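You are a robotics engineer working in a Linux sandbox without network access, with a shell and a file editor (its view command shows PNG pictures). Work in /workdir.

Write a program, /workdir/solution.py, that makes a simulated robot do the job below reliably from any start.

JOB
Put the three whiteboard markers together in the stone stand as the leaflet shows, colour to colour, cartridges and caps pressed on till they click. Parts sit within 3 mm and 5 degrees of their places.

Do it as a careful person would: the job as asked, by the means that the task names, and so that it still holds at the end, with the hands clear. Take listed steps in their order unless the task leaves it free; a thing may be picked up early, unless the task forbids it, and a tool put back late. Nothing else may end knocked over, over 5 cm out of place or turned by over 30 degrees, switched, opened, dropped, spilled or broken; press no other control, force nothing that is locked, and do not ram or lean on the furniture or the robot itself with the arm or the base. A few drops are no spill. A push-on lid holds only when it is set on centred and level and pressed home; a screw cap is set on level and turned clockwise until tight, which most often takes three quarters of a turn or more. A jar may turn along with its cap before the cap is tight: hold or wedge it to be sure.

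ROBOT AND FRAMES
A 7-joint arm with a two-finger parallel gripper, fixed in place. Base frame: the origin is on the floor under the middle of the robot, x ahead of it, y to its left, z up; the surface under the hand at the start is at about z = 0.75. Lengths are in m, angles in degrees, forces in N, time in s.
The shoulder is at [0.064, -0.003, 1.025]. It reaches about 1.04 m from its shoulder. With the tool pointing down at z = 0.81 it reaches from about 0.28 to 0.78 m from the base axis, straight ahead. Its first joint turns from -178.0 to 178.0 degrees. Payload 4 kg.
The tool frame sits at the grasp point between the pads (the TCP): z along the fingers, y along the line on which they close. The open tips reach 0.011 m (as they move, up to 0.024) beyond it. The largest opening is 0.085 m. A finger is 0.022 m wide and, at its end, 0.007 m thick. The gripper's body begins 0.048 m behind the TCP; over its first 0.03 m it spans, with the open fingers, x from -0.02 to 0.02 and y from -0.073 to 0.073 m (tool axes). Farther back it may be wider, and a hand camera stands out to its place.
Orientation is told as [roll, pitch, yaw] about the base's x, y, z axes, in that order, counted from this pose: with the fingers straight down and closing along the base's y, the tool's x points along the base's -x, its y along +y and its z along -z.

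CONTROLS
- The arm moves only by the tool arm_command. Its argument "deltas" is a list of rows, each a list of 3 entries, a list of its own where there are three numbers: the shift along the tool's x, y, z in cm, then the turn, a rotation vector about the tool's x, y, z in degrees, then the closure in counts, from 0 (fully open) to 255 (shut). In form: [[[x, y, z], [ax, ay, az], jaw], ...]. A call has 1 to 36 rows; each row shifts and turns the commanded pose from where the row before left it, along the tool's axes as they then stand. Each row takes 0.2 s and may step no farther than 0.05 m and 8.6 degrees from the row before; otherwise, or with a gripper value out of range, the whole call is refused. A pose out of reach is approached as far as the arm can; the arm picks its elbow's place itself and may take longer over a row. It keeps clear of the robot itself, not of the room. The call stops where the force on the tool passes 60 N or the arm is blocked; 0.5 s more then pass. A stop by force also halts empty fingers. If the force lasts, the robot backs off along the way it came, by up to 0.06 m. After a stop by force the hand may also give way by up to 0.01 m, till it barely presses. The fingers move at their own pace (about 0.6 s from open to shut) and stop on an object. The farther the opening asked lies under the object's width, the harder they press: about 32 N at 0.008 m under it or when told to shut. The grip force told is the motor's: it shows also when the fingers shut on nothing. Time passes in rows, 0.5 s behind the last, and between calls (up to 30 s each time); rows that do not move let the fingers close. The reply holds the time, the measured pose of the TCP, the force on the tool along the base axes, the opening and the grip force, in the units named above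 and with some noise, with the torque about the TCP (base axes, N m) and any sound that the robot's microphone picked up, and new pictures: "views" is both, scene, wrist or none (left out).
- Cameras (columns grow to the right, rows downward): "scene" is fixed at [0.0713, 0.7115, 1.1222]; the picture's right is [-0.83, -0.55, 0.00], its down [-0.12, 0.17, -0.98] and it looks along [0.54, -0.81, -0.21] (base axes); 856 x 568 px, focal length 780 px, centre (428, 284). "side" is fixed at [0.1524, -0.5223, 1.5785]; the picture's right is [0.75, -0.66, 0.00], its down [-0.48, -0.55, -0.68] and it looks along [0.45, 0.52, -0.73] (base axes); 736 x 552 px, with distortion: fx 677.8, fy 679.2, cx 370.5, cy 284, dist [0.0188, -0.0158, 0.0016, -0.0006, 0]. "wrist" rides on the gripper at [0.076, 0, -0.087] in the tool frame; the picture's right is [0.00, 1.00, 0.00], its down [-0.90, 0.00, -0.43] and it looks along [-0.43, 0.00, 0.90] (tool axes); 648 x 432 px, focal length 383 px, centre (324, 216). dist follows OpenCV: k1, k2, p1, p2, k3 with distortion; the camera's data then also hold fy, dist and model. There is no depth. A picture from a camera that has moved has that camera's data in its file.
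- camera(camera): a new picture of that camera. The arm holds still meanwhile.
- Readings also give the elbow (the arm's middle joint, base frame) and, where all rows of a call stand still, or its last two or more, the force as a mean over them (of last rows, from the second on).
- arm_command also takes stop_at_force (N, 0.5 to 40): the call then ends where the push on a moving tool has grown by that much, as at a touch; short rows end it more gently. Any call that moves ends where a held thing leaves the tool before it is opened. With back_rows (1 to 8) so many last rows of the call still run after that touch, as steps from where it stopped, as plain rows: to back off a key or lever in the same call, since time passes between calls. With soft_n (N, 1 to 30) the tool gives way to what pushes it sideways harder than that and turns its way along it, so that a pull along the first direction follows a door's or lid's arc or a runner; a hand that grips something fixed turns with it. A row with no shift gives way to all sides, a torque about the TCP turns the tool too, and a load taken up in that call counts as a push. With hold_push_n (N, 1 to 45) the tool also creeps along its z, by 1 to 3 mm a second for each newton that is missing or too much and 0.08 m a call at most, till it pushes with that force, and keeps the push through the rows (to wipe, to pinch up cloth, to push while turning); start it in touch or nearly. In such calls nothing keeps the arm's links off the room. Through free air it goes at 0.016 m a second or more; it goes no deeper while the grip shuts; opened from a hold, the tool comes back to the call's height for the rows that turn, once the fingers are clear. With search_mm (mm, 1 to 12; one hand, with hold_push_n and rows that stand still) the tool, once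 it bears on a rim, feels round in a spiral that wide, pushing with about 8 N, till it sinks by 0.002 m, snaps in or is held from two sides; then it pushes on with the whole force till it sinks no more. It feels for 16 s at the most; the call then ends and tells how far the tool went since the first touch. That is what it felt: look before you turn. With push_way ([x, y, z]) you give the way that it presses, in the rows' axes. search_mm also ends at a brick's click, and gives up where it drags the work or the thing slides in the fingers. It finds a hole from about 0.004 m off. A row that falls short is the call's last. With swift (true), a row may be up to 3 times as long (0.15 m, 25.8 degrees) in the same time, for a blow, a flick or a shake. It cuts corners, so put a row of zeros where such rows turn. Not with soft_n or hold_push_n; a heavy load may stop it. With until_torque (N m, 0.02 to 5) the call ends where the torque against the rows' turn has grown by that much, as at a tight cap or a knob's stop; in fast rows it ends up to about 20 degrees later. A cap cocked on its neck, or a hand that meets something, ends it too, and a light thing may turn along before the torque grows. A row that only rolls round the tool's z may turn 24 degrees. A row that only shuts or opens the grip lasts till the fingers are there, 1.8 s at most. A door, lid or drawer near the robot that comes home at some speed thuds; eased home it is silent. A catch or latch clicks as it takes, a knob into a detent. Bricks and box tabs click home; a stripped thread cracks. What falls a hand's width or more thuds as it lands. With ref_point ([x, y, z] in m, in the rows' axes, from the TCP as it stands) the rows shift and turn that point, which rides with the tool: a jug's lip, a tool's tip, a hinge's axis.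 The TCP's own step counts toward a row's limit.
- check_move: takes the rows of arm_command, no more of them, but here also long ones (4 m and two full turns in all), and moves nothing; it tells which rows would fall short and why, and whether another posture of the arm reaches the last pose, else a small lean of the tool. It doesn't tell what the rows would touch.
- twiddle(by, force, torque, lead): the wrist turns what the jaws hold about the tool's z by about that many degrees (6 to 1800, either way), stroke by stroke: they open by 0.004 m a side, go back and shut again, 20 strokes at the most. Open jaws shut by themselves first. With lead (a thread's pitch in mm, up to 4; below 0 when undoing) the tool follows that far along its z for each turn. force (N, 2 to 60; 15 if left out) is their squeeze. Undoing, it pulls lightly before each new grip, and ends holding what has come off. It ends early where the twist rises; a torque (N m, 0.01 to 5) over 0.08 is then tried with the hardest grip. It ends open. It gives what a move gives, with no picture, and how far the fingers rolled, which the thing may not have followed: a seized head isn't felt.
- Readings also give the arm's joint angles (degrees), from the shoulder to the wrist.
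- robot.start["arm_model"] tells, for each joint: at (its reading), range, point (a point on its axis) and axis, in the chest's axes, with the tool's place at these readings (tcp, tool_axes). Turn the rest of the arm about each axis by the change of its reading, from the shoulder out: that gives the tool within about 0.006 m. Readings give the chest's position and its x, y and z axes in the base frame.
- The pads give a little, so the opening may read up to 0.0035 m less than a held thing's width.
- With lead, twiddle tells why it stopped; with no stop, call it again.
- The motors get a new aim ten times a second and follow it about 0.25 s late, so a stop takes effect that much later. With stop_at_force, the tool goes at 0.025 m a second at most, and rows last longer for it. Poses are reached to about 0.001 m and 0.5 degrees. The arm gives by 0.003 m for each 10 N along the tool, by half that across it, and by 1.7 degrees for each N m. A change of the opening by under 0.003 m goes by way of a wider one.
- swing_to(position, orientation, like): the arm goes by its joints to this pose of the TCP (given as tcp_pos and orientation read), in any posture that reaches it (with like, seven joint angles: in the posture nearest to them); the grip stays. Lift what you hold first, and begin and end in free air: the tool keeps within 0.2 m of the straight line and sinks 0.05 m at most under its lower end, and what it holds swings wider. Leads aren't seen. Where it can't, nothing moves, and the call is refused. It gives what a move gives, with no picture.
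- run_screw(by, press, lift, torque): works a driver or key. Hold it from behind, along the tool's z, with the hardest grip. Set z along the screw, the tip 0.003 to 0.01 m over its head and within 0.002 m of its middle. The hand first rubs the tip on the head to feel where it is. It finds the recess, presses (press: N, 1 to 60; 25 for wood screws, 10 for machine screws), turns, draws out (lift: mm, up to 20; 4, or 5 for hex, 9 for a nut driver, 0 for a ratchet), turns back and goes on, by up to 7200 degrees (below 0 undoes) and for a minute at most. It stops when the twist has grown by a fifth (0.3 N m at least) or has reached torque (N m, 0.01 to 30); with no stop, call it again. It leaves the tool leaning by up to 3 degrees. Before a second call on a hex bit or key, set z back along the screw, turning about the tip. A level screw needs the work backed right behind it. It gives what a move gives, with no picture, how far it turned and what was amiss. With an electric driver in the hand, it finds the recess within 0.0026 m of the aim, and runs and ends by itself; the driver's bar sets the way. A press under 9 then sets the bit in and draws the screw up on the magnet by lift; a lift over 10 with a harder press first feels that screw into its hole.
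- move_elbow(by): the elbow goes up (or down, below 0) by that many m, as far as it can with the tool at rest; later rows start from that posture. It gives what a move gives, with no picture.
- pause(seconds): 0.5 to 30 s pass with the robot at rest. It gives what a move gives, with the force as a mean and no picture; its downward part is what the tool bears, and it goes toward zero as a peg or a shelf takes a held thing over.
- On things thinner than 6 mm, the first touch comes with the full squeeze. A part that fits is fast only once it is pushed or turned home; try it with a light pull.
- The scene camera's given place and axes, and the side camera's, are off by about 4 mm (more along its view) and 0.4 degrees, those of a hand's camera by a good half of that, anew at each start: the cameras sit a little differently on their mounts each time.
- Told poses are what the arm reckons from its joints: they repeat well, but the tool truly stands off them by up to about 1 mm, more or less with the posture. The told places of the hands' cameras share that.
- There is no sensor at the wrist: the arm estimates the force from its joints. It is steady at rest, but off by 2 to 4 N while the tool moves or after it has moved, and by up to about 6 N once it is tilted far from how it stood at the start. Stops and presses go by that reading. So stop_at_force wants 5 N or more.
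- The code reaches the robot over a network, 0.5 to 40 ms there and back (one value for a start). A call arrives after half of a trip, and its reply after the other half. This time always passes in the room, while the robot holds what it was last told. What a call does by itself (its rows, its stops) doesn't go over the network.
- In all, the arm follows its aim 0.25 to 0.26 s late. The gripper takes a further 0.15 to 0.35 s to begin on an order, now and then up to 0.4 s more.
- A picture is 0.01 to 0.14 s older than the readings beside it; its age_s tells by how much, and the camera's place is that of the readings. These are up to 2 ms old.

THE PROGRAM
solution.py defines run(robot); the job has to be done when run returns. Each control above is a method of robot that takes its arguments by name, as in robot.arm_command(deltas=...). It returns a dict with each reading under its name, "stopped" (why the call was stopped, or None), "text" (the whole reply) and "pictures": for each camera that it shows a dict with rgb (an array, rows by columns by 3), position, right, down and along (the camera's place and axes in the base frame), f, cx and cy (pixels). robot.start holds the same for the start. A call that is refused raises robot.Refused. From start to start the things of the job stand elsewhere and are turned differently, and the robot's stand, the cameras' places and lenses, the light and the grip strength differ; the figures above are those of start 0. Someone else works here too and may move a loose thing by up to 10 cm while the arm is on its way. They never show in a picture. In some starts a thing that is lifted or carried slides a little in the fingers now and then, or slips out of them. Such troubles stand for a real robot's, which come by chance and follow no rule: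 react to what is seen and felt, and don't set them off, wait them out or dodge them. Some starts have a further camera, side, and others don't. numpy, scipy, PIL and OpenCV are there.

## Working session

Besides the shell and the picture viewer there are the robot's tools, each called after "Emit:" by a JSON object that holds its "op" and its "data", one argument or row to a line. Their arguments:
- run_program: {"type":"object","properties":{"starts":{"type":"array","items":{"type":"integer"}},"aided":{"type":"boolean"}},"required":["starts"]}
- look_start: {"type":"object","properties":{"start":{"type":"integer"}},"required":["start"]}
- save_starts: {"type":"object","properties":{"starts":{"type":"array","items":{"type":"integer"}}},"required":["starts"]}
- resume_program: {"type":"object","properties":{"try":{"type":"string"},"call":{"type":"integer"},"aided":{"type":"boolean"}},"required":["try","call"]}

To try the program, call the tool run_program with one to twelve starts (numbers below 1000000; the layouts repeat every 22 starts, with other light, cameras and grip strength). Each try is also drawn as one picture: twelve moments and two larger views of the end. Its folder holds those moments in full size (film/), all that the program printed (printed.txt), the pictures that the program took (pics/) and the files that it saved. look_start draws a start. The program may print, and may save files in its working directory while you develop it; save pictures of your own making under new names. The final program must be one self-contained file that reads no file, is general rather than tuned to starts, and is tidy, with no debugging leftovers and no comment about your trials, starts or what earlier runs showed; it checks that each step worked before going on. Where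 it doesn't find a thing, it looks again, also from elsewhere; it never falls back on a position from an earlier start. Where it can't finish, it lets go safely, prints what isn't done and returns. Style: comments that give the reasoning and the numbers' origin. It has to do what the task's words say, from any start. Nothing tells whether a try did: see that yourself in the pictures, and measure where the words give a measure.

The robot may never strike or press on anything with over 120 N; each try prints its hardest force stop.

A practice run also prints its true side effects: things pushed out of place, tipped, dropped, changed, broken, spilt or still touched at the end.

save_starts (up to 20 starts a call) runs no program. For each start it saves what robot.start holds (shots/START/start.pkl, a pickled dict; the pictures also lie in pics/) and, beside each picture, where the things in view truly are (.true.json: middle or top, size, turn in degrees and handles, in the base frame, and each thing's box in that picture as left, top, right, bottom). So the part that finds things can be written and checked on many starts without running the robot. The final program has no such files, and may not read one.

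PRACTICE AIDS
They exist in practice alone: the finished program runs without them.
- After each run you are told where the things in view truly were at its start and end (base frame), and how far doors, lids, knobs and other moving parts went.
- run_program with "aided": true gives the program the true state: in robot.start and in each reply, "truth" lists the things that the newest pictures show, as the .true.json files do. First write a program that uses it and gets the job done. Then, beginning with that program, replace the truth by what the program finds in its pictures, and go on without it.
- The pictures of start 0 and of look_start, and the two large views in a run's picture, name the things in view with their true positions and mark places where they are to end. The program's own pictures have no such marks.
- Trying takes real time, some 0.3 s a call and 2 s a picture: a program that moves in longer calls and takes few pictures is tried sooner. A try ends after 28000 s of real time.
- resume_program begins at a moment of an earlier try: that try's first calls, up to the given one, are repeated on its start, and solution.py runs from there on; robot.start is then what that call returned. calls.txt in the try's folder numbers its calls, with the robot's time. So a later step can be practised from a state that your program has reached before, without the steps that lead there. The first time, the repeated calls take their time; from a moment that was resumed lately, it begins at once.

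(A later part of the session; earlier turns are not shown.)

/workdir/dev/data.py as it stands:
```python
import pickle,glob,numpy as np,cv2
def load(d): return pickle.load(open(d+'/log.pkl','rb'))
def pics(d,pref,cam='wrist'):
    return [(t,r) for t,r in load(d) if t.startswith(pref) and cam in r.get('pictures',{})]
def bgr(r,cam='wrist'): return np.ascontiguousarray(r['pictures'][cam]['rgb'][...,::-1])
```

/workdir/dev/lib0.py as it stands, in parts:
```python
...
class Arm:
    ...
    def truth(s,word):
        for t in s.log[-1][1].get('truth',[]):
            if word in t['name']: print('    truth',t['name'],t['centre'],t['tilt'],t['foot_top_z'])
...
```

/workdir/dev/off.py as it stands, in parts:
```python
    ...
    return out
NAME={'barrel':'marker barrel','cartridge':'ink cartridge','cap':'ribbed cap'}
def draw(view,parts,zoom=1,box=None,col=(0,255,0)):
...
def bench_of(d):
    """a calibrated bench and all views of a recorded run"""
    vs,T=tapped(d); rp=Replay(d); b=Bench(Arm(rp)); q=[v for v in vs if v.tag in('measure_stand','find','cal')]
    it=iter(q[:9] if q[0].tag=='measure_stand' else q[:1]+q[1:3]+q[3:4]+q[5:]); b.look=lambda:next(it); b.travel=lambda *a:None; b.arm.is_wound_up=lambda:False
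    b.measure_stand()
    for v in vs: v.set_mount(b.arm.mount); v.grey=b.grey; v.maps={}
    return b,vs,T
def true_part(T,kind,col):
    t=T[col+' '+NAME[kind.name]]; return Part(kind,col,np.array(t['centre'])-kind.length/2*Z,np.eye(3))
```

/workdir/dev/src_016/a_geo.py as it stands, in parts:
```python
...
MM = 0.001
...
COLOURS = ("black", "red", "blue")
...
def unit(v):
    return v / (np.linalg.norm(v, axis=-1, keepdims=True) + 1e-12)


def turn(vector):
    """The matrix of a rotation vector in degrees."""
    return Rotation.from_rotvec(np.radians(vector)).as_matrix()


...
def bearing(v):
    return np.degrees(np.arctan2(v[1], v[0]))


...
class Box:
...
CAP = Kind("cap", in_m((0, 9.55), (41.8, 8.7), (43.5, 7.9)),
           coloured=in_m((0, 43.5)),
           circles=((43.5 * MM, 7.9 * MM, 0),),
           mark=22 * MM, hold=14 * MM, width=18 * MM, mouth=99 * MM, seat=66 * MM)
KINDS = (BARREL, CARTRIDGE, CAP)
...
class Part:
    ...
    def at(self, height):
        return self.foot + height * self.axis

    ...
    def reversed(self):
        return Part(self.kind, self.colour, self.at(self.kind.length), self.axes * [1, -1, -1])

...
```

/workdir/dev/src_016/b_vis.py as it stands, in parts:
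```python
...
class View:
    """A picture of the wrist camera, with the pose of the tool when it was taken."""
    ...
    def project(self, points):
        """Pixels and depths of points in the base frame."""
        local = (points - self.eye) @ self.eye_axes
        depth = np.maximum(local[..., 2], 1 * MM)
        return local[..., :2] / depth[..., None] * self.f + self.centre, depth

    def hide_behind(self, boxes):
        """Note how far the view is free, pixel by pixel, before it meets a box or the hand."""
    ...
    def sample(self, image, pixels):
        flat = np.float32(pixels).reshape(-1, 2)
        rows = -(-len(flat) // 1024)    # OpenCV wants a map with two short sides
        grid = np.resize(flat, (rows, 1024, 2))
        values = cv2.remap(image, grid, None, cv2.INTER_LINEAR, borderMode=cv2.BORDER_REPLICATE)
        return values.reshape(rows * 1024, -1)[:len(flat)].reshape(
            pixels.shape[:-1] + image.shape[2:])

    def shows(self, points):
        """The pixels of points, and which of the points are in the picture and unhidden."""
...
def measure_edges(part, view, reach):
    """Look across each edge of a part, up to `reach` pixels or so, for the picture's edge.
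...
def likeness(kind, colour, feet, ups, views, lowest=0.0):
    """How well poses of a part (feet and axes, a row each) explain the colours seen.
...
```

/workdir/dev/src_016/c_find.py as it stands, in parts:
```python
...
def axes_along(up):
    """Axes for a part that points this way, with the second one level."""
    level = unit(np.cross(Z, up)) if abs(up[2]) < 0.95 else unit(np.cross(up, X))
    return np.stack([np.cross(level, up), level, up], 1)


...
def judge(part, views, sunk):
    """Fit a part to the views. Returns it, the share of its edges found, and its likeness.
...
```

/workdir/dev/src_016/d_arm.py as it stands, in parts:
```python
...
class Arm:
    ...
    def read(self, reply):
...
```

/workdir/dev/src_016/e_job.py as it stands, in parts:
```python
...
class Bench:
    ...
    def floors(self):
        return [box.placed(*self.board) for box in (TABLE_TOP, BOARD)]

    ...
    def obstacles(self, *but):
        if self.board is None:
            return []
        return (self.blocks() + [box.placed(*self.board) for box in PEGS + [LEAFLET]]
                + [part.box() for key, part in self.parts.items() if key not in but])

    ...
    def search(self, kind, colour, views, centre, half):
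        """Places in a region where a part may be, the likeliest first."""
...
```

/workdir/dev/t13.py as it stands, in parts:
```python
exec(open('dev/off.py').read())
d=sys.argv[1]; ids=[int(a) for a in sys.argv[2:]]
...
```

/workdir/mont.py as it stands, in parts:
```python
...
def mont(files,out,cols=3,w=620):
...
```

View /workdir/pics/t.png

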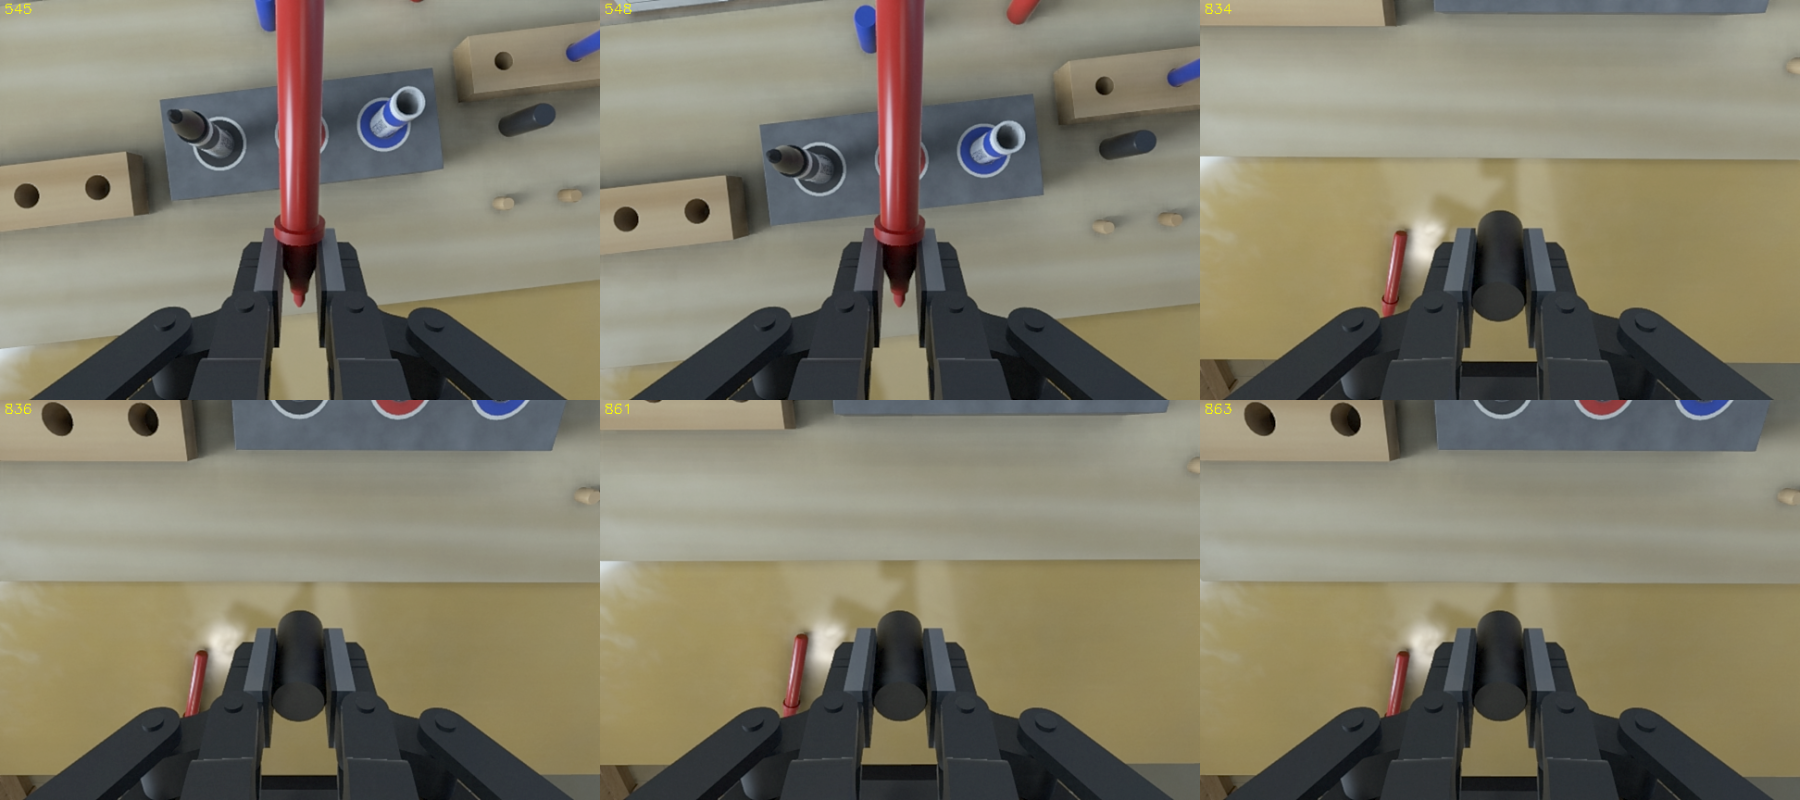

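```bash
cd /workdir && grep -n -B7 -m2 "fell short" runs/016_start67/out.txt | cut -c1-170; python3 - <<'E'
import pickle,numpy as np
L=pickle.load(open('runs/016_start67/log.pkl','rb'))
n=0
for i,(t,r) in enumerate(L):
    if 'out of reach' in r.get('text','') and r.get('call')!='check_move':
        for j in (i-2,i-1,i): print(j,L[j][0],L[j][1].get('call'),L[j][1].get('tcp_pos'),L[j][1].get('orientation'),L[j][1].get('joint angles'))
        print([l for l in r['text'].splitlines() if 'reach' in l]); n+=1
        if n>1: break
E
echo; grep -n -A28 -m1 "LANDED blue cap" runs/016_start70/out.txt | cut -c1-150; echo;  grep -n -A22 -m1 "LANDED red cap" runs/016_start78/out.txt | cut -c1-150
```

```text
79-[309] DROP black cartridge at [-82.    4.5 141.1]
80-Trouble: the black cartridge slipped out of the fingers.
81-[314] t664 confirm black cartridge share 0.06 like 0.02 None None
82-[322] search black cartridge (0.13, 0.13) ['err[-0.7  0.1 -0.2] tilt87.3/88', 'err[ 13.3 -10.3  -0.8] tilt92.7/88', 'err[-10.7   7.8   0.3] tilt87.9/88']
83-  LANDED black cartridge [-115.4   -0.    16. ] tilt 88 yaw -122.0
84-  joints [115.8, -26.6, 88.9, 95.9, 39.9, 63.8, -33.1]
85-[324] unwind -> [0.2, 7.1, 0.4, 94.2, -0.1, 53.8, 0.2]
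86:Trouble: the arm fell short of a pose.
87:Trouble: the arm fell short of a pose.
329 near_views arm_command [0.3314, 0.0808, 0.9114] [-0.2, 49.0, 117.8] [76.2, 28.2, 21.0, 127.6, 38.9, 58.7, -148.0]
330 near_views arm_command [0.3313, 0.0806, 0.9106] [0.1, 48.9, 118.0] [76.1, 28.3, 20.9, 127.5, 38.8, 58.6, -147.8]
331 near_views arm_command [0.3446, 0.0162, 0.9107] [3.0, 38.3, 141.8] [46.5, 10.2, 1.3, 145.1, 63.2, 43.8, -139.0]
['out of reach, approached as far as the arm can: row 6 (row 6: joint 4 at its end (1 is at the shoulder); short by 0.011 m and 4.0 degrees)']
333 near_views arm_command [0.3315, 0.0815, 0.9148] [0.2, 49.1, 117.8] [59.8, 27.2, -0.6, 126.4, 44.2, 66.3, -155.9]
334 near_views arm_command [0.3315, 0.0813, 0.9149] [0.2, 49.0, 117.8] [59.8, 27.1, -0.6, 126.4, 44.2, 66.3, -155.9]
335 near_views arm_command [0.3456, 0.0103, 0.9148] [3.0, 37.8, 143.6] [16.4, 10.1, -30.1, 145.0, 66.3, 48.0, -139.3]
['out of reach, approached as far as the arm can: row 6 (row 6: joint 4 at its end (1 is at the shoulder); short by 0.005 m and 2.0 degrees)']

122:  LANDED blue cap [-108.8  -83.4   17.1] tilt 91 yaw 63.0
123-[417] t886 confirm blue cap share 0.83 like 0.95 err[-0.   0.6  0.9] tilt91.4/91 False
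124-  mouth vote -0.30 bearing 77 tilt 89
125-  mouth vote 0.30 bearing 77 tilt 86
126-[418]  plan slant 8 roll 96 lean 78 open 30 room 6.6
127-[431]  gripped share 0.63 gap 18.9
128-  joints [-47.4, 13.2, -58.3, 93.8, 17.8, 54.8, -15.1]
129-[435] unwind -> [-2.7, 6.8, -2.9, 94.9, 0.6, 53.3, -0.3]
130-[439]  held share 0.58 dfoot [-0.   0.3 -0. ] dtilt [-0.6 -2.2] err[0.5 0.7 0. ] tilt50.5/126
131-[439]  held share 0.52 dfoot [0.9 0.  1.7] dtilt [0.1 0.5] 
132-[439]  mouth heading 0 share 0.72 [ 0.5  0.5 99. ]
133-[442]    move False short [0.4 0.3 8. ] F [ 0.1 -0.1  1.1]  
134-[449]  held share 0.54 dfoot [ 1.  -0.1  2.5] dtilt [0.3 1. ] err[ 0.7 -0.   2.1] tilt52.0/125
135-[449]  held share 0.54 dfoot [-0.5  0.2 -2.1] dtilt [-1.  -3.7] 
136-[449]  mouth heading 0 share 0.75 [ 0.2  0.3 99. ]
137-[457]    move False short [0.8 0.2 6.5] F [0.2 0.7 1.6]  
138-[463]  held share 0.45 dfoot [ 1.5 -0.3  4.7] dtilt [1.1 4.6] err[1.5 0.3 2.8] tilt51.7/125
139-[463]  held share 0.46 dfoot [ 2.8 -0.5  6.7] dtilt [0.  1.6] 
140-[463]  mouth heading 0 share 0.72 [ 0.4  0.5 99. ]
141-[471]    move False short [ 0.3 -0.4 10.4] F [-1.2  0.   1.9]  
142-[477]  held share 0.56 dfoot [ 0.1 -0.1  0.1] dtilt [ 0.  -0.1] err[1.7 0.2 3.1] tilt52.1/125
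143-[477]  held share 0.57 dfoot [ 0.  -0.  -0.1] dtilt [0.1 0. ] 
144-[477]  mouth heading 0 share 0.74 [ 0.1  0.6 99. ]
145-[485]    move False short [ 0.6  0.4 10.5] F [-0.5  0.9  1.8]  
146-[491]  held share 0.56 dfoot [ 0.1 -0.1 -0.2] dtilt [-0.  -0.1] err[1.7 0.5 2.5] tilt51.8/125
147-[491]  held share 0.58 dfoot [ 0.  -0.1 -0.3] dtilt [-0. -0.] 
148-[491]  mouth heading 0 share 0.72 [ 0.4  0.6 99. ]
149-[499]    move False short [ 0.6  0.  10.3] F [-1.2  0.1  2. ]  
150-[505]  held share 0.55 dfoot [ 0.  0. -0.] dtilt [ 0. -0.] err[1.2 0.4 3.2] tilt52.0/125

109:  LANDED red cap [-105.4  -25.1   16.9] tilt 91 yaw 1.0
110-  joints [-45.1, 12.7, -55.0, 93.2, 16.3, 54.9, -13.7]
111-[374] unwind -> [-4.2, 7.2, -4.4, 94.0, 0.7, 53.9, -0.5]
112-[380] t869 confirm red cap share 0.78 like 0.94 err[0.  0.4 0.7] tilt90.5/91 False
113-  mouth vote -0.08 bearing 91 tilt 90
114-  mouth vote 0.08 bearing 90 tilt 85
115-[381]  plan slant 7 roll 88 lean 78 open 30 room 6.2
116-[389]  gripped share 0.60 gap 18.4
117-[395]  held share 0.47 dfoot [-1.6 -0.1 -1. ] dtilt [ 0.1 -2.2] err[-0.4  0.7 -0.1] tilt51.1/125
118-[395]  held share 0.47 dfoot [-1.5 -0.1 -0.9] dtilt [ 0.  -2.2] 
119-[395]  mouth heading -0 share 0.68 [ 0.5 -0.3 98.4]
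120-[403]    move False short [ 0.8 -1.   8.7] F [-2.7 -1.7 -0.7]  
121-[409]  held share 0.65 dfoot [0.2 0.2 0.2] dtilt [ 0.1 -0.2] err[-0.   0.8  0.7] tilt50.6/125
122-[409]  held share 0.69 dfoot [ 0.2 -0.   0.2] dtilt [ 0.  -0.2] 
123-[409]  mouth heading -0 share 0.71 [ 0.7 -0.4 98.4]
124-[417]    move False short [ 0.3 -0.2  8.9] F [-2.4 -3.3 -0.7]  
125-[423]  held share 0.65 dfoot [0.1 0.2 0. ] dtilt [ 0.2 -0. ] err[-0.2  0.7  1.4] tilt50.8/125
126-[423]  held share 0.52 dfoot [ 1.9 -0.2  3.9] dtilt [ 0.6 -1.1] 
127-[423]  mouth heading -0 share 0.70 [ 0.7 -0.4 98.5]
128-[431]    move False short [ 0.9 -0.6  8.9] F [-2.6 -1.4  0.6]  
129-[437]  held share 0.66 dfoot [0.2 0.1 0.2] dtilt [ 0.1 -0.1] err[0.5 0.8 1.2] tilt50.5/125
130-[437]  held share 0.66 dfoot [0.2 0.1 0.2] dtilt [ 0.1 -0.1] 
131-[437]  mouth heading -0 share 0.71 [ 0.5 -0.3 98.4]
```

```bash
cd /workdir && cat > dev/t14.py <<'E'
exec(open('dev/off.py').read())
ims=[]
for d,hi,col in (('runs/016_start70',417,'blue'),('runs/016_start78',380,'red'),('runs/016_start67',None,'red'),('runs/016_start71',None,'black')):
    b,vs,T=bench_of(d)
    if hi is None:
        L=open(d+'/out.txt').read().split('LANDED %s cap'%col)[1]
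        import re; hi=int(re.search(r'\[(\d+)\] t\d+ confirm',L).group(1))
    q=[v for v in vs if v.i<=hi][-4:]
    for v in q:
        c=np.array(v.truth[col+' ribbed cap']['centre'])
        im=draw(v,[],4,(v.project(c)[0],130,100)); cv2.putText(im,'%d el%.0f az%.0f'%(v.i,np.degrees(np.arcsin(unit(v.eye-c)[2])),bearing(v.eye-c)),(4,20),0,0.7,(0,255,255),2); ims.append(im)
    print(v.truth[col+' ribbed cap'])
mont(ims,'pics/t.png',4,420)
E
python3 dev/t14.py
```

```text
{'name': 'blue ribbed cap', 'centre': [0.591, -0.203, 0.768], 'size': [0.019, 0.019, 0.044], 'yaw': 63.0, 'tilt': 91, 'foot_top_z': [0.758, 0.778]}
{'name': 'red ribbed cap', 'centre': [0.594, 0.005, 0.768], 'size': [0.019, 0.019, 0.044], 'yaw': 1.0, 'tilt': 91, 'foot_top_z': [0.756, 0.78]}
{'name': 'red ribbed cap', 'centre': [0.667, -0.092, 0.768], 'size': [0.019, 0.019, 0.044], 'yaw': 89.0, 'tilt': 91, 'foot_top_z': [0.755, 0.782]}
{'name': 'black ribbed cap', 'centre': [0.51, -0.067, 0.768], 'size': [0.019, 0.019, 0.044], 'yaw': -17.0, 'tilt': 91, 'foot_top_z': [0.754, 0.782]}
```

View /workdir/pics/t.png

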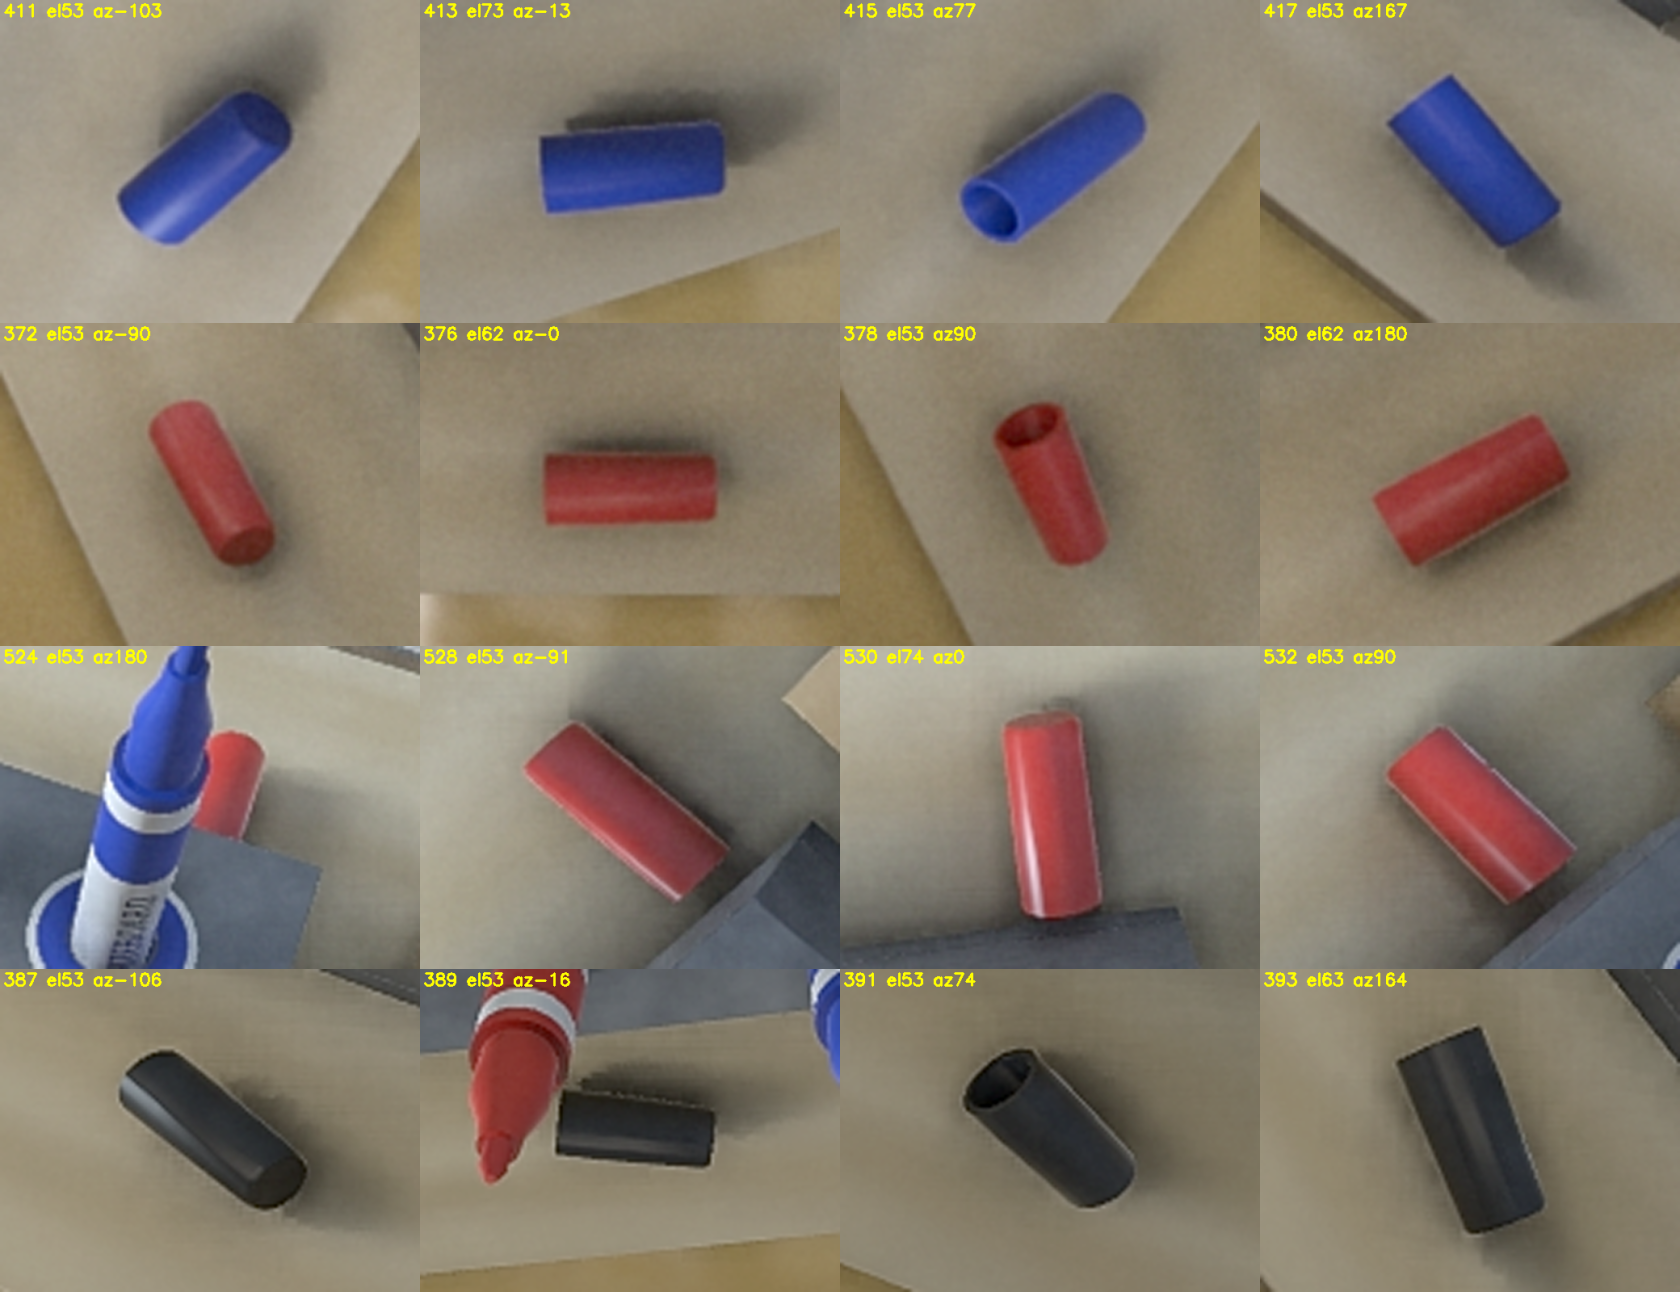

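```bash
cd /workdir && cat > dev/capset.py <<'E'
# collect inspections of caps (groups of near views) into one small pickle
exec(open('dev/off.py').read())
import re,gc,os
out=pickle.load(open('dev/capset.pkl','rb')) if os.path.exists('dev/capset.pkl') else []
for d in sys.argv[1:]:
    if any(o['d']==d for o in out): continue
    b,vs,T=bench_of(d); seen=[]
    for m in re.finditer(r'\[(\d+)\] t\d+ confirm (\w+) cap share (\S+) like (\S+) err\S*[^t]*tilt([\d.]+)/(\d+) False',open(d+'/out.txt').read()):
        hi,col,tilt=int(m[1]),m[2],int(m[6]); n=4 if float(m[5])>6 else 2
        q=[v for v in vs if v.i<=hi][-n:]; t=q[-1].truth[col+' ribbed cap']; c=np.array(t['centre'])
        if any(np.linalg.norm(c-s)<0.004 for s in seen) or c[2]<0.7: continue
        seen.append(c)
        b.parts={(k,cc):true_part(q[-1].truth,k,cc) for k in KINDS for cc in COLOURS if (k,cc)!=(CAP,col) and q[-1].truth.get(cc+' '+NAME[k.name],{}).get('tilt',9)<5}
        out.append(dict(d=d,hi=hi,col=col,t=t,grey=b.grey,mount=b.arm.mount,boxes=[(x.centre,x.axes,x.half) for x in b.obstacles()+b.floors()[1:]],views=[(v.rep['pictures']['wrist'],v.position,v.axes,v.gap) for v in q]))
    del b,vs; gc.collect()
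pickle.dump(out,open('dev/capset.pkl','wb')); print(len(out),sum(o['t']['tilt']>6 for o in out))
E
time python3 dev/capset.py runs/016_start* runs/015_start*
```

```text
39 13
real	0m40.408s
user	0m34.504s
sys	0m5.010s
```

```bash
cd /workdir && cat > dev/t15.py <<'E'
exec(open('dev/off.py').read())
import os
def sets():
    for o in pickle.load(open('dev/capset.pkl','rb')):
        vs=[]
        for p,P,R,g in o['views']:
            p=dict(p,rgb=cv2.imdecode(p['rgb'],1)); v=View(p,P,R,g,o['mount']); v.grey=o['grey']; v.hide_behind([Box(*x) for x in o['boxes']]); vs.append(v)
        c=np.array(o['t']['centre'])
        if o['t']['tilt']>6:
            ups=np.array([turn(a*Z)@X for a in range(0,180,3)]); up=ups[likeness(CAP,o['col'],c-ups*CAP.length/2,ups,vs).argmax()]
        else: up=Z
        yield o,vs,judge(Part(CAP,o['col'],c-up*CAP.length/2,axes_along(up)),vs,0)[0]
def taper(cap,views):
    num=den=0; per=[]
    for v in views:
        pts,across,found,w=measure_edges(cap,v,1.5)
        h=(pts-cap.foot)@cap.axis; rad=pts-cap.foot-h[:,None]*cap.axis; side=np.sign(rad@np.cross(cap.axis,v.eye-cap.middle))
        r=np.linalg.norm(rad,axis=1)+found/np.maximum((across*unit(rad)).sum(1),1e-9); sl=[]
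        for s in(-1,1):
            m=(side==s)&(h>0.003)&(h<0.0405)&(w>0.3)
            if m.sum()>8:
                hh,rr=h[m],r[m]; i,j=np.triu_indices(len(hh),1); k=abs(hh[i]-hh[j])>0.008
                if k.any(): sl.append(np.median(((rr[i]-rr[j])/(hh[i]-hh[j]+1e-12))[k]))
        per.append(np.mean(sl)/-0.0203 if len(sl)==2 else np.nan)
    return np.array(per)
def rimc(end,views):
    res=[]
    for v in views:
        sight=unit(v.eye-end.foot)
        if -sight@end.axis<0.25: continue
        front=unit(sight-(sight@end.axis)*end.axis); side=np.cross(front,end.axis)
        face=np.array([end.foot+(a*front+b*side)*MM for a in range(-5,6) for b in range(-5,6) if a*a+b*b<=26])
        flank=np.array([end.at(h*MM)+9*MM*unit(front+b*side) for h in (8,16) for b in(-0.6,0,0.6)])
        px,seen=v.shows(face)
        if seen.mean()<0.8: continue
        f=np.log(v.sample(v.smooth,px[seen]).max(-1)+3); l=np.log(np.median(v.sample(v.smooth,v.project(flank)[0]).max(-1))+3)
        lo,md,hi=np.percentile(f,[10,50,90]); res.append('(%.2f: lo%.2f md%.2f sp%.2f)'%(-sight@end.axis,l-lo,l-md,hi-lo))
    return ' '.join(res)
if __name__=='__main__':
  for o,vs,p in sets():
    q,s2,_=judge(p.reversed(),vs,0); p,s1,_=judge(p,vs,0)
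    if s2>s1: p,q,s1,s2=q,p,s2,s1
    print(o['d'][-7:],o['hi'],o['col'],'t%d/%d'%(p.tilt,o['t']['tilt']),'share %.2f %.2f'%(s1,s2),'taper',taper(p,vs).round(1),-taper(q,vs).round(1),'M',rimc(p,vs) if p.tilt>6 else '','C',rimc(p.reversed(),vs))
E
python3 dev/t15.py | sort -k4,4 | cut -c1-230
```

```text
start67 496 red t0/0 share 0.82 0.69 taper [0.1 1.1] [-0.   0.5] M  C (0.88: lo-0.46 md-0.47 sp0.01) (0.88: lo0.16 md0.15 sp0.01)
start67 566 blue t0/0 share 0.83 0.81 taper [ 0.3 -0.1] [ 0.1 -0.2] M  C (0.88: lo-0.44 md-0.44 sp0.02) (0.88: lo0.07 md0.06 sp0.02)
start67 604 blue t0/0 share 0.79 0.72 taper [0.1 0.5] [-0.1  0.4] M  C (0.88: lo-0.46 md-0.47 sp0.01) (0.88: lo0.06 md0.06 sp0.01)
start70 313 black t0/0 share 0.86 0.73 taper [0.2 0.6] [-0.   0.4] M  C (0.88: lo-0.07 md-0.11 sp0.07) (0.88: lo-0.23 md-0.26 sp0.07)
start70 349 red t0/0 share 0.86 0.69 taper [0.  0.3] [-0.   0.1] M  C (0.88: lo0.21 md0.20 sp0.02) (0.88: lo-0.42 md-0.43 sp0.02)
start70 384 blue t0/0 share 0.83 0.79 taper [ 1.5 -0.5] [ 0.  -0.6] M  C (0.88: lo0.13 md0.12 sp0.02) (0.87: lo-0.58 md-0.59 sp0.02)
start71 354 black t0/0 share 0.83 0.75 taper [-0.1  0.1] [ 0.  -0.4] M  C (0.88: lo-0.00 md-0.01 sp0.02) (0.88: lo-0.08 md-0.09 sp0.03)
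start71 435 red t0/0 share 0.86 0.81 taper [-0.3  0.1] [-0.3 -0.5] M  C (0.88: lo0.07 md0.06 sp0.01) (0.88: lo-0.47 md-0.48 sp0.01)
start75 406 black t0/0 share 0.89 0.82 taper [0.1 0.9] [0.1 0. ] M  C (0.88: lo-0.51 md-0.53 sp0.05) (0.88: lo-0.48 md-0.51 sp0.04)
start75 435 black t0/0 share 0.83 0.73 taper [0.5 0.3] [-0.1  0.3] M  C (0.88: lo-0.37 md-0.40 sp0.05) (0.88: lo-0.54 md-0.57 sp0.06)
start75 549 blue t0/0 share 0.89 0.82 taper [-0.2 -0.4] [-0.3 -0.3] M  C (0.88: lo-0.25 md-0.26 sp0.01) (0.88: lo-0.54 md-0.55 sp0.01)
start75 582 blue t0/0 share 0.88 0.83 taper [ 0.3 -0.3] [ 0.1 -0.6] M  C (0.88: lo-0.53 md-0.53 sp0.02) (0.88: lo-0.24 md-0.25 sp0.01)
start78 293 black t0/0 share 0.57 0.56 taper [ 0.4 -0. ] [ 0.2 -0.2] M  C (0.88: lo-0.06 md-0.10 sp0.08) (0.88: lo-0.32 md-0.35 sp0.07)
start78 339 red t0/0 share 0.59 0.56 taper [0.6 0.3] [0.5 0.3] M  C (0.88: lo-0.44 md-0.45 sp0.02) (0.88: lo0.02 md0.01 sp0.03)
start80 327 red t0/0 share 0.86 0.78 taper [0.2 0.1] [-0.   0.4] M  C (0.88: lo-0.59 md-0.59 sp0.01) (0.88: lo0.19 md0.19 sp0.01)
start80 366 blue t0/0 share 0.84 0.79 taper [-0.1  0.1] [-0.1 -0.4] M  C (0.88: lo0.13 md0.13 sp0.01) (0.88: lo-0.53 md-0.54 sp0.01)
start83 590 red t0/0 share 0.86 0.79 taper [-0.1 -0.5] [-0.1 -0.6] M  C (0.88: lo-0.38 md-0.39 sp0.02) (0.88: lo-0.52 md-0.53 sp0.02)
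start83 625 red t0/0 share 0.85 0.74 taper [ 0.  -0.1] [-0.8 -0.6] M  C (0.88: lo-0.48 md-0.48 sp0.02) (0.88: lo-0.20 md-0.20 sp0.02)
start83 659 blue t0/0 share 0.86 0.81 taper [-0.2 -0.3] [-0.3 -0.8] M  C (0.88: lo-0.20 md-0.21 sp0.02) (0.88: lo-0.65 md-0.66 sp0.02)
start83 691 blue t0/0 share 0.88 0.81 taper [-0.4 -0.2] [-0.6 -0.7] M  C (0.88: lo-0.62 md-0.62 sp0.02) (0.88: lo-0.28 md-0.29 sp0.02)
start85 1000 blue t0/0 share 0.84 0.71 taper [0.7 1.2] [0.5 0.4] M  C (0.88: lo0.19 md0.18 sp0.01) (0.88: lo-0.67 md-0.67 sp0.01)
start85 737 black t0/0 share 0.81 0.68 taper [-0.3 -0.1] [-0.3 -0. ] M  C (0.88: lo-0.42 md-0.44 sp0.04) (0.88: lo-0.36 md-0.38 sp0.03)
start85 823 black t0/0 share 0.75 0.74 taper [-0.3  0.1] [-0.3 -0.4] M  C (0.88: lo-0.51 md-0.52 sp0.03) (0.88: lo-0.43 md-0.44 sp0.04)
start85 971 black t0/0 share 0.84 0.73 taper [0.4 0.2] [0.3 0.2] M  C (0.88: lo-0.52 md-0.55 sp0.07) (0.88: lo-0.02 md-0.03 sp0.03)
start78 1076 blue t1/0 share 0.60 0.50 taper [0.7 2.2] [0.7 0.7] M  C (0.88: lo-0.02 md-0.04 sp0.04) (0.88: lo-0.69 md-0.70 sp0.03)
start75 475 red t179/0 share 0.86 0.86 taper [0.7 0.4] [0.5 0.1] M (0.88: lo-0.11 md-0.12 sp0.02) (0.88: lo-0.50 md-0.50 sp0.02) C 
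start67 532 red t88/91 share 0.70 0.67 taper [ nan -0.5 -0.9  1.2] [ nan -0.6 -1.8 -0.4] M  C 
start70 865 blue t89/91 share 0.82 0.73 taper [ 1.  -0.1  1.1  1.1] [ 0.6 -0.4  0.5  0.8] M (0.41: lo1.52 md0.94 sp1.24) C (0.41: lo1.40 md1.25 sp0.46)
start70 574 blue t90/91 share 0.84 0.75 taper [ 0.7 -0.   1.1  1.1] [-0.8 -0.3  0.8  0.9] M (0.42: lo1.41 md0.94 sp1.09) C (0.41: lo1.51 md1.27 sp0.56)
start71 393 black t90/91 share 0.85 0.73 taper [1.1 1.  1.1 1.2] [ 1.1 -0.6 -0.4  1.2] M (0.56: lo1.21 md0.73 sp0.88) C (0.56: lo0.51 md0.40 sp0.22)
start71 481 red t90/91 share 0.85 0.74 taper [-0.2  1.1  0.8  0.9] [-0.7 -1.   0.2  0.4] M (0.42: lo1.42 md1.22 sp0.26) C (0.55: lo0.27 md0.20 sp0.12)
start78 332 black t90/91 share 0.67 0.66 taper [nan 0.6 nan 0.5] [ nan -1.9  nan  0.7] M  C (0.55: lo0.54 md0.45 sp0.17)
start78 380 red t90/91 share 0.78 0.72 taper [0.9 0.8 1.3 1.2] [0.7 0.3 1.1 0.5] M (0.57: lo0.66 md0.47 sp0.37) C (0.55: lo0.69 md0.60 sp0.15)
start78 972 red t90/91 share 0.75 0.66 taper [1.4 1.1 0.6 0.8] [ 1.3  1.1  0.5 -0.3] M (0.56: lo0.76 md0.55 sp0.36) C (0.56: lo0.69 md0.62 sp0.13)
start70 417 blue t91/91 share 0.83 0.63 taper [1.3 0.  0.7 1. ] [ 1.1 -0.3 -0.5  0.9] M (0.58: lo0.54 md0.31 sp0.42) C (0.54: lo0.88 md0.76 sp0.22)
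start75 514 red t91/91 share 0.87 0.76 taper [ 0.9  0.7 -0.   0.8] [-0.7  0.6 -0.3  0.5] M (0.57: lo2.15 md1.50 sp1.05) C (0.54: lo0.34 md0.27 sp0.12)
start80 403 blue t91/91 share 0.84 0.67 taper [0.6 1.  1.1 1.2] [-1.1  0.9  0.8  1.2] M (0.59: lo1.25 md0.79 sp1.00) C (0.54: lo0.95 md0.78 sp0.25)
start83 550 black t91/91 share 0.80 0.68 taper [0.8 0.9 1.4 1.1] [ 0.7 -0.6  1.4 -0.2] M (0.58: lo1.67 md1.18 sp1.22) C (0.54: lo0.58 md0.52 sp0.11)
start83 585 black t91/91 share 0.79 0.72 taper [0.7 0.7 1.1 1.4] [ 0.6 -0.5  0.9  0.6] M (0.58: lo1.90 md1.28 sp1.20) C 
```

```bash
cd /workdir && grep -A9 -m1 "LANDED blue cap" runs/016_start71/out.txt | cut -c1-150; grep -B14 -m1 "LANDED blue cap" runs/016_start71/out.txt | cut -c1-150; echo; grep -A42 -m1 "LANDED blue cartridge" runs/016_start83/out.txt | grep -v "joints\|unwind" | cut -c1-150; echo;  grep -A50 -m1 "LANDED red barrel" runs/016_start85/out.txt | grep -v "joints\|unwind"| cut -c1-150
```

```text
  LANDED blue cap [-339.  -101.9 -740.7] tilt 91 yaw 114.0
[505] t1062 confirm blue cap share 0.43 like 0.26 None None
[514] t1079 confirm blue cap share 0.25 like 0.00 None None
[522] t1094 confirm blue cap share 0.27 like 0.39 None None
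  joints [50.1, 9.1, 59.3, 96.0, -13.3, 54.5, 12.5]
[524] unwind -> [-1.5, 6.8, -1.9, 94.5, 0.7, 53.4, -0.5]
[548] search blue cap (0.25, 0.5) ['err[309.4 601.7 745. ] tilt93.5/91', 'err[224.5 533.  757.1] tilt91.1/91', 'err[263.  583.3 751.3] tilt94.4/91']
  joints [129.1, -9.6, 124.2, 96.0, 11.1, 53.8, -7.5]
[552] unwind -> [-0.4, 6.7, -0.1, 95.1, -0.1, 52.8, 0.3]
[558] t1168 confirm blue cap share 0.45 like 0.52 None None
  LANDED red cap [ -77.  -184.9   18.3] tilt 91 yaw -135.0
  joints [56.0, 11.2, 68.3, 95.9, -17.5, 56.0, 16.3]
[479] unwind -> [-1.6, 7.1, -1.6, 94.1, 0.3, 54.2, -0.4]
[481] t1016 confirm red cap share 0.84 like 0.93 err[0.1 0.  0.2] tilt90.6/91 False
  mouth vote 0.79 bearing 134 tilt 91
  mouth vote 0.79 bearing 134 tilt 91
  NOGRASP red cap [ -77.  -184.8   18.5] [-0.7  0.7 -0. ]
Trouble: the hand cannot get at the red cap.
Trouble: the red cap is nowhere to be seen.
Trouble: the red cap is nowhere to be seen.
[486] t1025 confirm blue cap share 0.00 like 0.00 None None
  joints [115.9, -20.6, 96.0, 96.0, 31.9, 59.6, -26.5]
[492] unwind -> [-2.6, 7.0, -3.1, 94.5, 1.1, 53.4, -1.0]
[496] search blue cap (0.13, 0.13) ['err[334.9  47.5 805.2] tilt160.4/91', 'err[337.5  41.1 856.5] tilt165.3/91', 'err[326.1  34.9 812.1] tilt159.5/91
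  LANDED blue cap [-339.  -101.9 -740.7] tilt 91 yaw 114.0

  LANDED blue cartridge [-166.7  -54.2   11.7] tilt 98 yaw 116.0
[393] t871 confirm blue cartridge share 0.79 like 0.91 err[-0.1  0.6  0.6] tilt98.0/98 False
[394]  plan slant 8 roll -155 lean 90 open 30 room 76.9
[402]  gripped share 0.85 gap 13.2
[408]  held share 0.76 dfoot [ 1.6 -0.5 -3.2] dtilt [-0.6 -2. ] err[ 0.4 -0.5 -0.4] tilt62.9/66
[408]  held share 0.77 dfoot [ 1.3 -0.5 -2.5] dtilt [-0.5 -1.6] 
[408]  mouth heading 0 share 0.80 [ 0.4 -0.5 61.9]
[416]    move False short [0.3 0.8 8.7] F [-3.  -0.3 -2.3]  
[423]  held share 0.77 dfoot [ 0.2 -0.3  0.3] dtilt [-0.1 -0. ] err[ 1.  -0.4 -0.9] tilt62.7/67
[423]  held share 0.77 dfoot [ 0.2 -0.3  0.5] dtilt [-0.1  0. ] 
[423]  mouth heading 0 share 0.80 [ 0.8 -0.1 61.9]
[426]    move False short [0.3 0.  8.5] F [-0.4 -1.  -3.6]  
[433]  held share 0.79 dfoot [-1.   0.3  3.7] dtilt [0.7 2. ] err[ 1.5 -0.4 -1.7] tilt65.0/71
[433]  held share 0.79 dfoot [-1.1  0.3  4.2] dtilt [0.8 2.3] 
[433]  mouth heading 0 share 0.83 [ 0.8 -0.4 61.9]
[441]    move False short [ 0.8 -0.3  8.4] F [-1.4 -1.3 -1.1]  
[447]  held share 0.77 dfoot [-1.3  0.5  4.1] dtilt [0.9 2.6] err[ 2.6 -0.4 -2.3] tilt68.2/75
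[447]  held share 0.77 dfoot [-1.3  0.6  4.3] dtilt [0.9 2.6] 
[447]  mouth heading 0 share 0.82 [ 0.9 -0.1 61.9]
[455]    move False short [-0.3  0.   9.8] F [-2.7 -1.3 -2.1]  
[461]  held share 0.76 dfoot [-1.   0.3  2.2] dtilt [0.6 1.7] err[ 1.4 -0.4 -0.8] tilt69.5/76
[461]  held share 0.76 dfoot [-1.   0.3  2.2] dtilt [0.6 1.6] 
[461]  mouth heading 0 share 0.79 [ 1.  -0.2 61.9]
[464]    move False short [ 0.2 -0.2  9.4] F [-2.7 -0.3 -1.3]  
[470]  held share 0.78 dfoot [-0.5  0.2  0.8] dtilt [0.3 0.8] err[ 1.6 -0.4 -1.1] tilt70.6/76
[470]  held share 0.79 dfoot [-0.5  0.2  0.8] dtilt [0.3 0.8] 
[470]  mouth heading 0 share 0.81 [ 0.9  0.1 61.9]
[478]    move False short [ 0.7 -0.1  8.7] F [-2.8 -0.8 -1.7]  
Trouble: the blue cartridge does not go in.
[494] t1060 confirm blue cartridge share 0.80 like 0.91 err[-0.2  0.5  0.4] tilt97.9/98 False
[495]  plan slant 8 roll -155 lean 90 open 30 room 78.0
[509]  gripped share 0.86 gap 13.2
[515]  held share 0.83 dfoot [ 0.2  0.3 -1. ] dtilt [ 0.  -0.4] err[ 0.1  0.  -0. ] tilt64.5/65
[515]  held share 0.83 dfoot [ 0.1  0.4 -1. ] dtilt [ 0.1 -0.3] 
[515]  mouth heading 0 share 0.83 [ 0.9 -0.1 61.9]
[521]    move True short [-0.1 -0.1  0.6] F [-1.5 -0.1 -4.2]  
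[522]    move False short [-0.4 -0.4  8.3] F [-1.4 -0.9 -1.1] snap 
[523]  pressed, click True
[528] t1130 confirm blue cartridge share 0.84 like 0.91 err[-0.   0.3 -0.8] tilt0.3/0 [-0.1 -0.9 -0.7]
[532] t1136 confirm black cap share 0.06 like -0.10 None None
[540] search black cap (0.13, 0.13) ['err[-0.5  0.7 -0.2] tilt89.8/91', 'err[-12.2  -4.7   6.6] tilt1.6/91', 'err[ 3.1  1.5 10.4] tilt0.4/91']

  LANDED red barrel [-99.9   0.7  17.9] tilt 90 yaw -91.0
[194] t504 confirm red barrel share 0.79 like 0.70 err[ 0.2  0.5 -1.1] tilt90.3/90 False
[195]  plan slant 12 roll 7 lean -78 open 30 room 33.5
[206]  gripped share 0.77 gap 16.7
[212]  held share 0.77 dfoot [0.4 0.1 0.9] dtilt [-0.1 -0.6] err[-0.6  1.   0.7] tilt104.2/103
[212]  held share 0.80 dfoot [0.4 0.2 0.8] dtilt [-0.1 -0.6] 
[212]  mouth heading -135 share 0.80 [0. 0. 0.]
[220]    move False short [0.  0.2 8.7] F [-1.7 -1.6  3.9]  
[228]  held share 0.76 dfoot [-0.  -0.2  0. ] dtilt [ 0. -0.] err[-0.1  0.6  0.2] tilt104.0/103
[228]  held share 0.78 dfoot [ 0.  -0.1 -0.1] dtilt [0. 0.] 
[228]  mouth heading -135 share 0.78 [0. 0. 0.]
[231]    move False short [-0.3  0.1  8.6] F [-2.3 -1.9  1. ]  
[237]  held share 0.76 dfoot [ 0.4 -0.2 -1.8] dtilt [0.3 2.1] err[-0.3  0.3  0.2] tilt102.0/101
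[237]  held share 0.78 dfoot [ 0.4 -0.2 -2. ] dtilt [0.3 2.2] 
[237]  mouth heading -135 share 0.78 [0. 0. 0.]
[244]    move False short [-0.   0.3  8.5] F [-0.6 -1.4  2.1]  
[250]  held share 0.77 dfoot [ 0.1 -0.  -0.4] dtilt [0.1 0.4] err[ 0.1 -0.   0.6] tilt101.3/100
[250]  held share 0.77 dfoot [ 0.   0.  -0.2] dtilt [0.  0.1] 
[250]  mouth heading -135 share 0.77 [0. 0. 0.]
[253]    move False short [-0.   0.5  8.6] F [-0.9 -0.3  1.7]  
[259]  held share 0.79 dfoot [ 0.3 -0.1 -2.5] dtilt [0.3 2.6] err[-0.4  0.   0.2] tilt99.0/97
[259]  held share 0.78 dfoot [ 0.3 -0.1 -2.6] dtilt [0.3 2.6] 
[259]  mouth heading -135 share 0.78 [0. 0. 0.]
[262]    move False short [-0.3  0.2  9. ] F [-1.2 -1.3  2. ]  
[268]  held share 0.78 dfoot [ 0.3 -0.1 -3.4] dtilt [0.5 3.9] err[-0.9  0.2  0.2] tilt95.3/94
[268]  held share 0.78 dfoot [ 0.3  0.  -3.2] dtilt [0.4 3.7] 
[268]  mouth heading -135 share 0.78 [0. 0. 0.]
[276]    move False short [-0.4  0.1  7.8] F [-1.5 -1.3  1.3]  
Trouble: the red barrel does not go in.
[279]    move False short [0.8 0.3 8.5] F [-0.5 -0.4  1.4]  
[289] t782 confirm red barrel share 0.53 like 0.64 err[0.2 0.7 2.3] tilt86.2/90 False
[290]  plan slant 21 roll 7 lean -65 open 30 room 54.8
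[298]  gripped share 0.71 gap 16.7
[304]  held share 0.76 dfoot [-0.5 -0.   1.9] dtilt [-0.4 -3.3] err[0.1 0.1 0.8] tilt93.4/94
[304]  held share 0.76 dfoot [-0.6 -0.   2.1] dtilt [-0.4 -3.7] 
[304]  mouth heading -120 share 0.76 [0. 0. 0.]
[308]    move True short [0.4 0.1 1.1] F [-2.1 -0.6  2.3]  
[309]    move False short [-0.3 -0.2  7.9] F [-1.1 -2.   2.8]  
[310]    move True short [-0.1 -0.2  3.8] F [-2.9 -3.5  8.3]  
[311]    move True short [ 0.2 -0.3  6.7] F [-5.6 -3.8 13.9]  
[312]    move True short [ 0.1 -0.1 -0.2] F [-1.4 -2.3  2. ]  
[313]  pressed, click False
[317] t849 confirm red barrel share 0.70 like 0.90 err[-0.   0.4  0.3] tilt0.2/0 [ 0.  0. -0.]
[321] t856 confirm blue barrel share 0.75 like 0.78 err[-0.   0.1  0.2] tilt0.3/0 False
[322]  plan slant 10 roll -4 lean 10 open 30 room 25.5
[333]  gripped share 0.76 gap 16.7
[337] DROP blue barrel at [-101.2  -59.7  141. ]
Trouble: the blue barrel slipped out of the fingers.
[342] t887 confirm blue barrel share 0.08 like 0.00 None None
```

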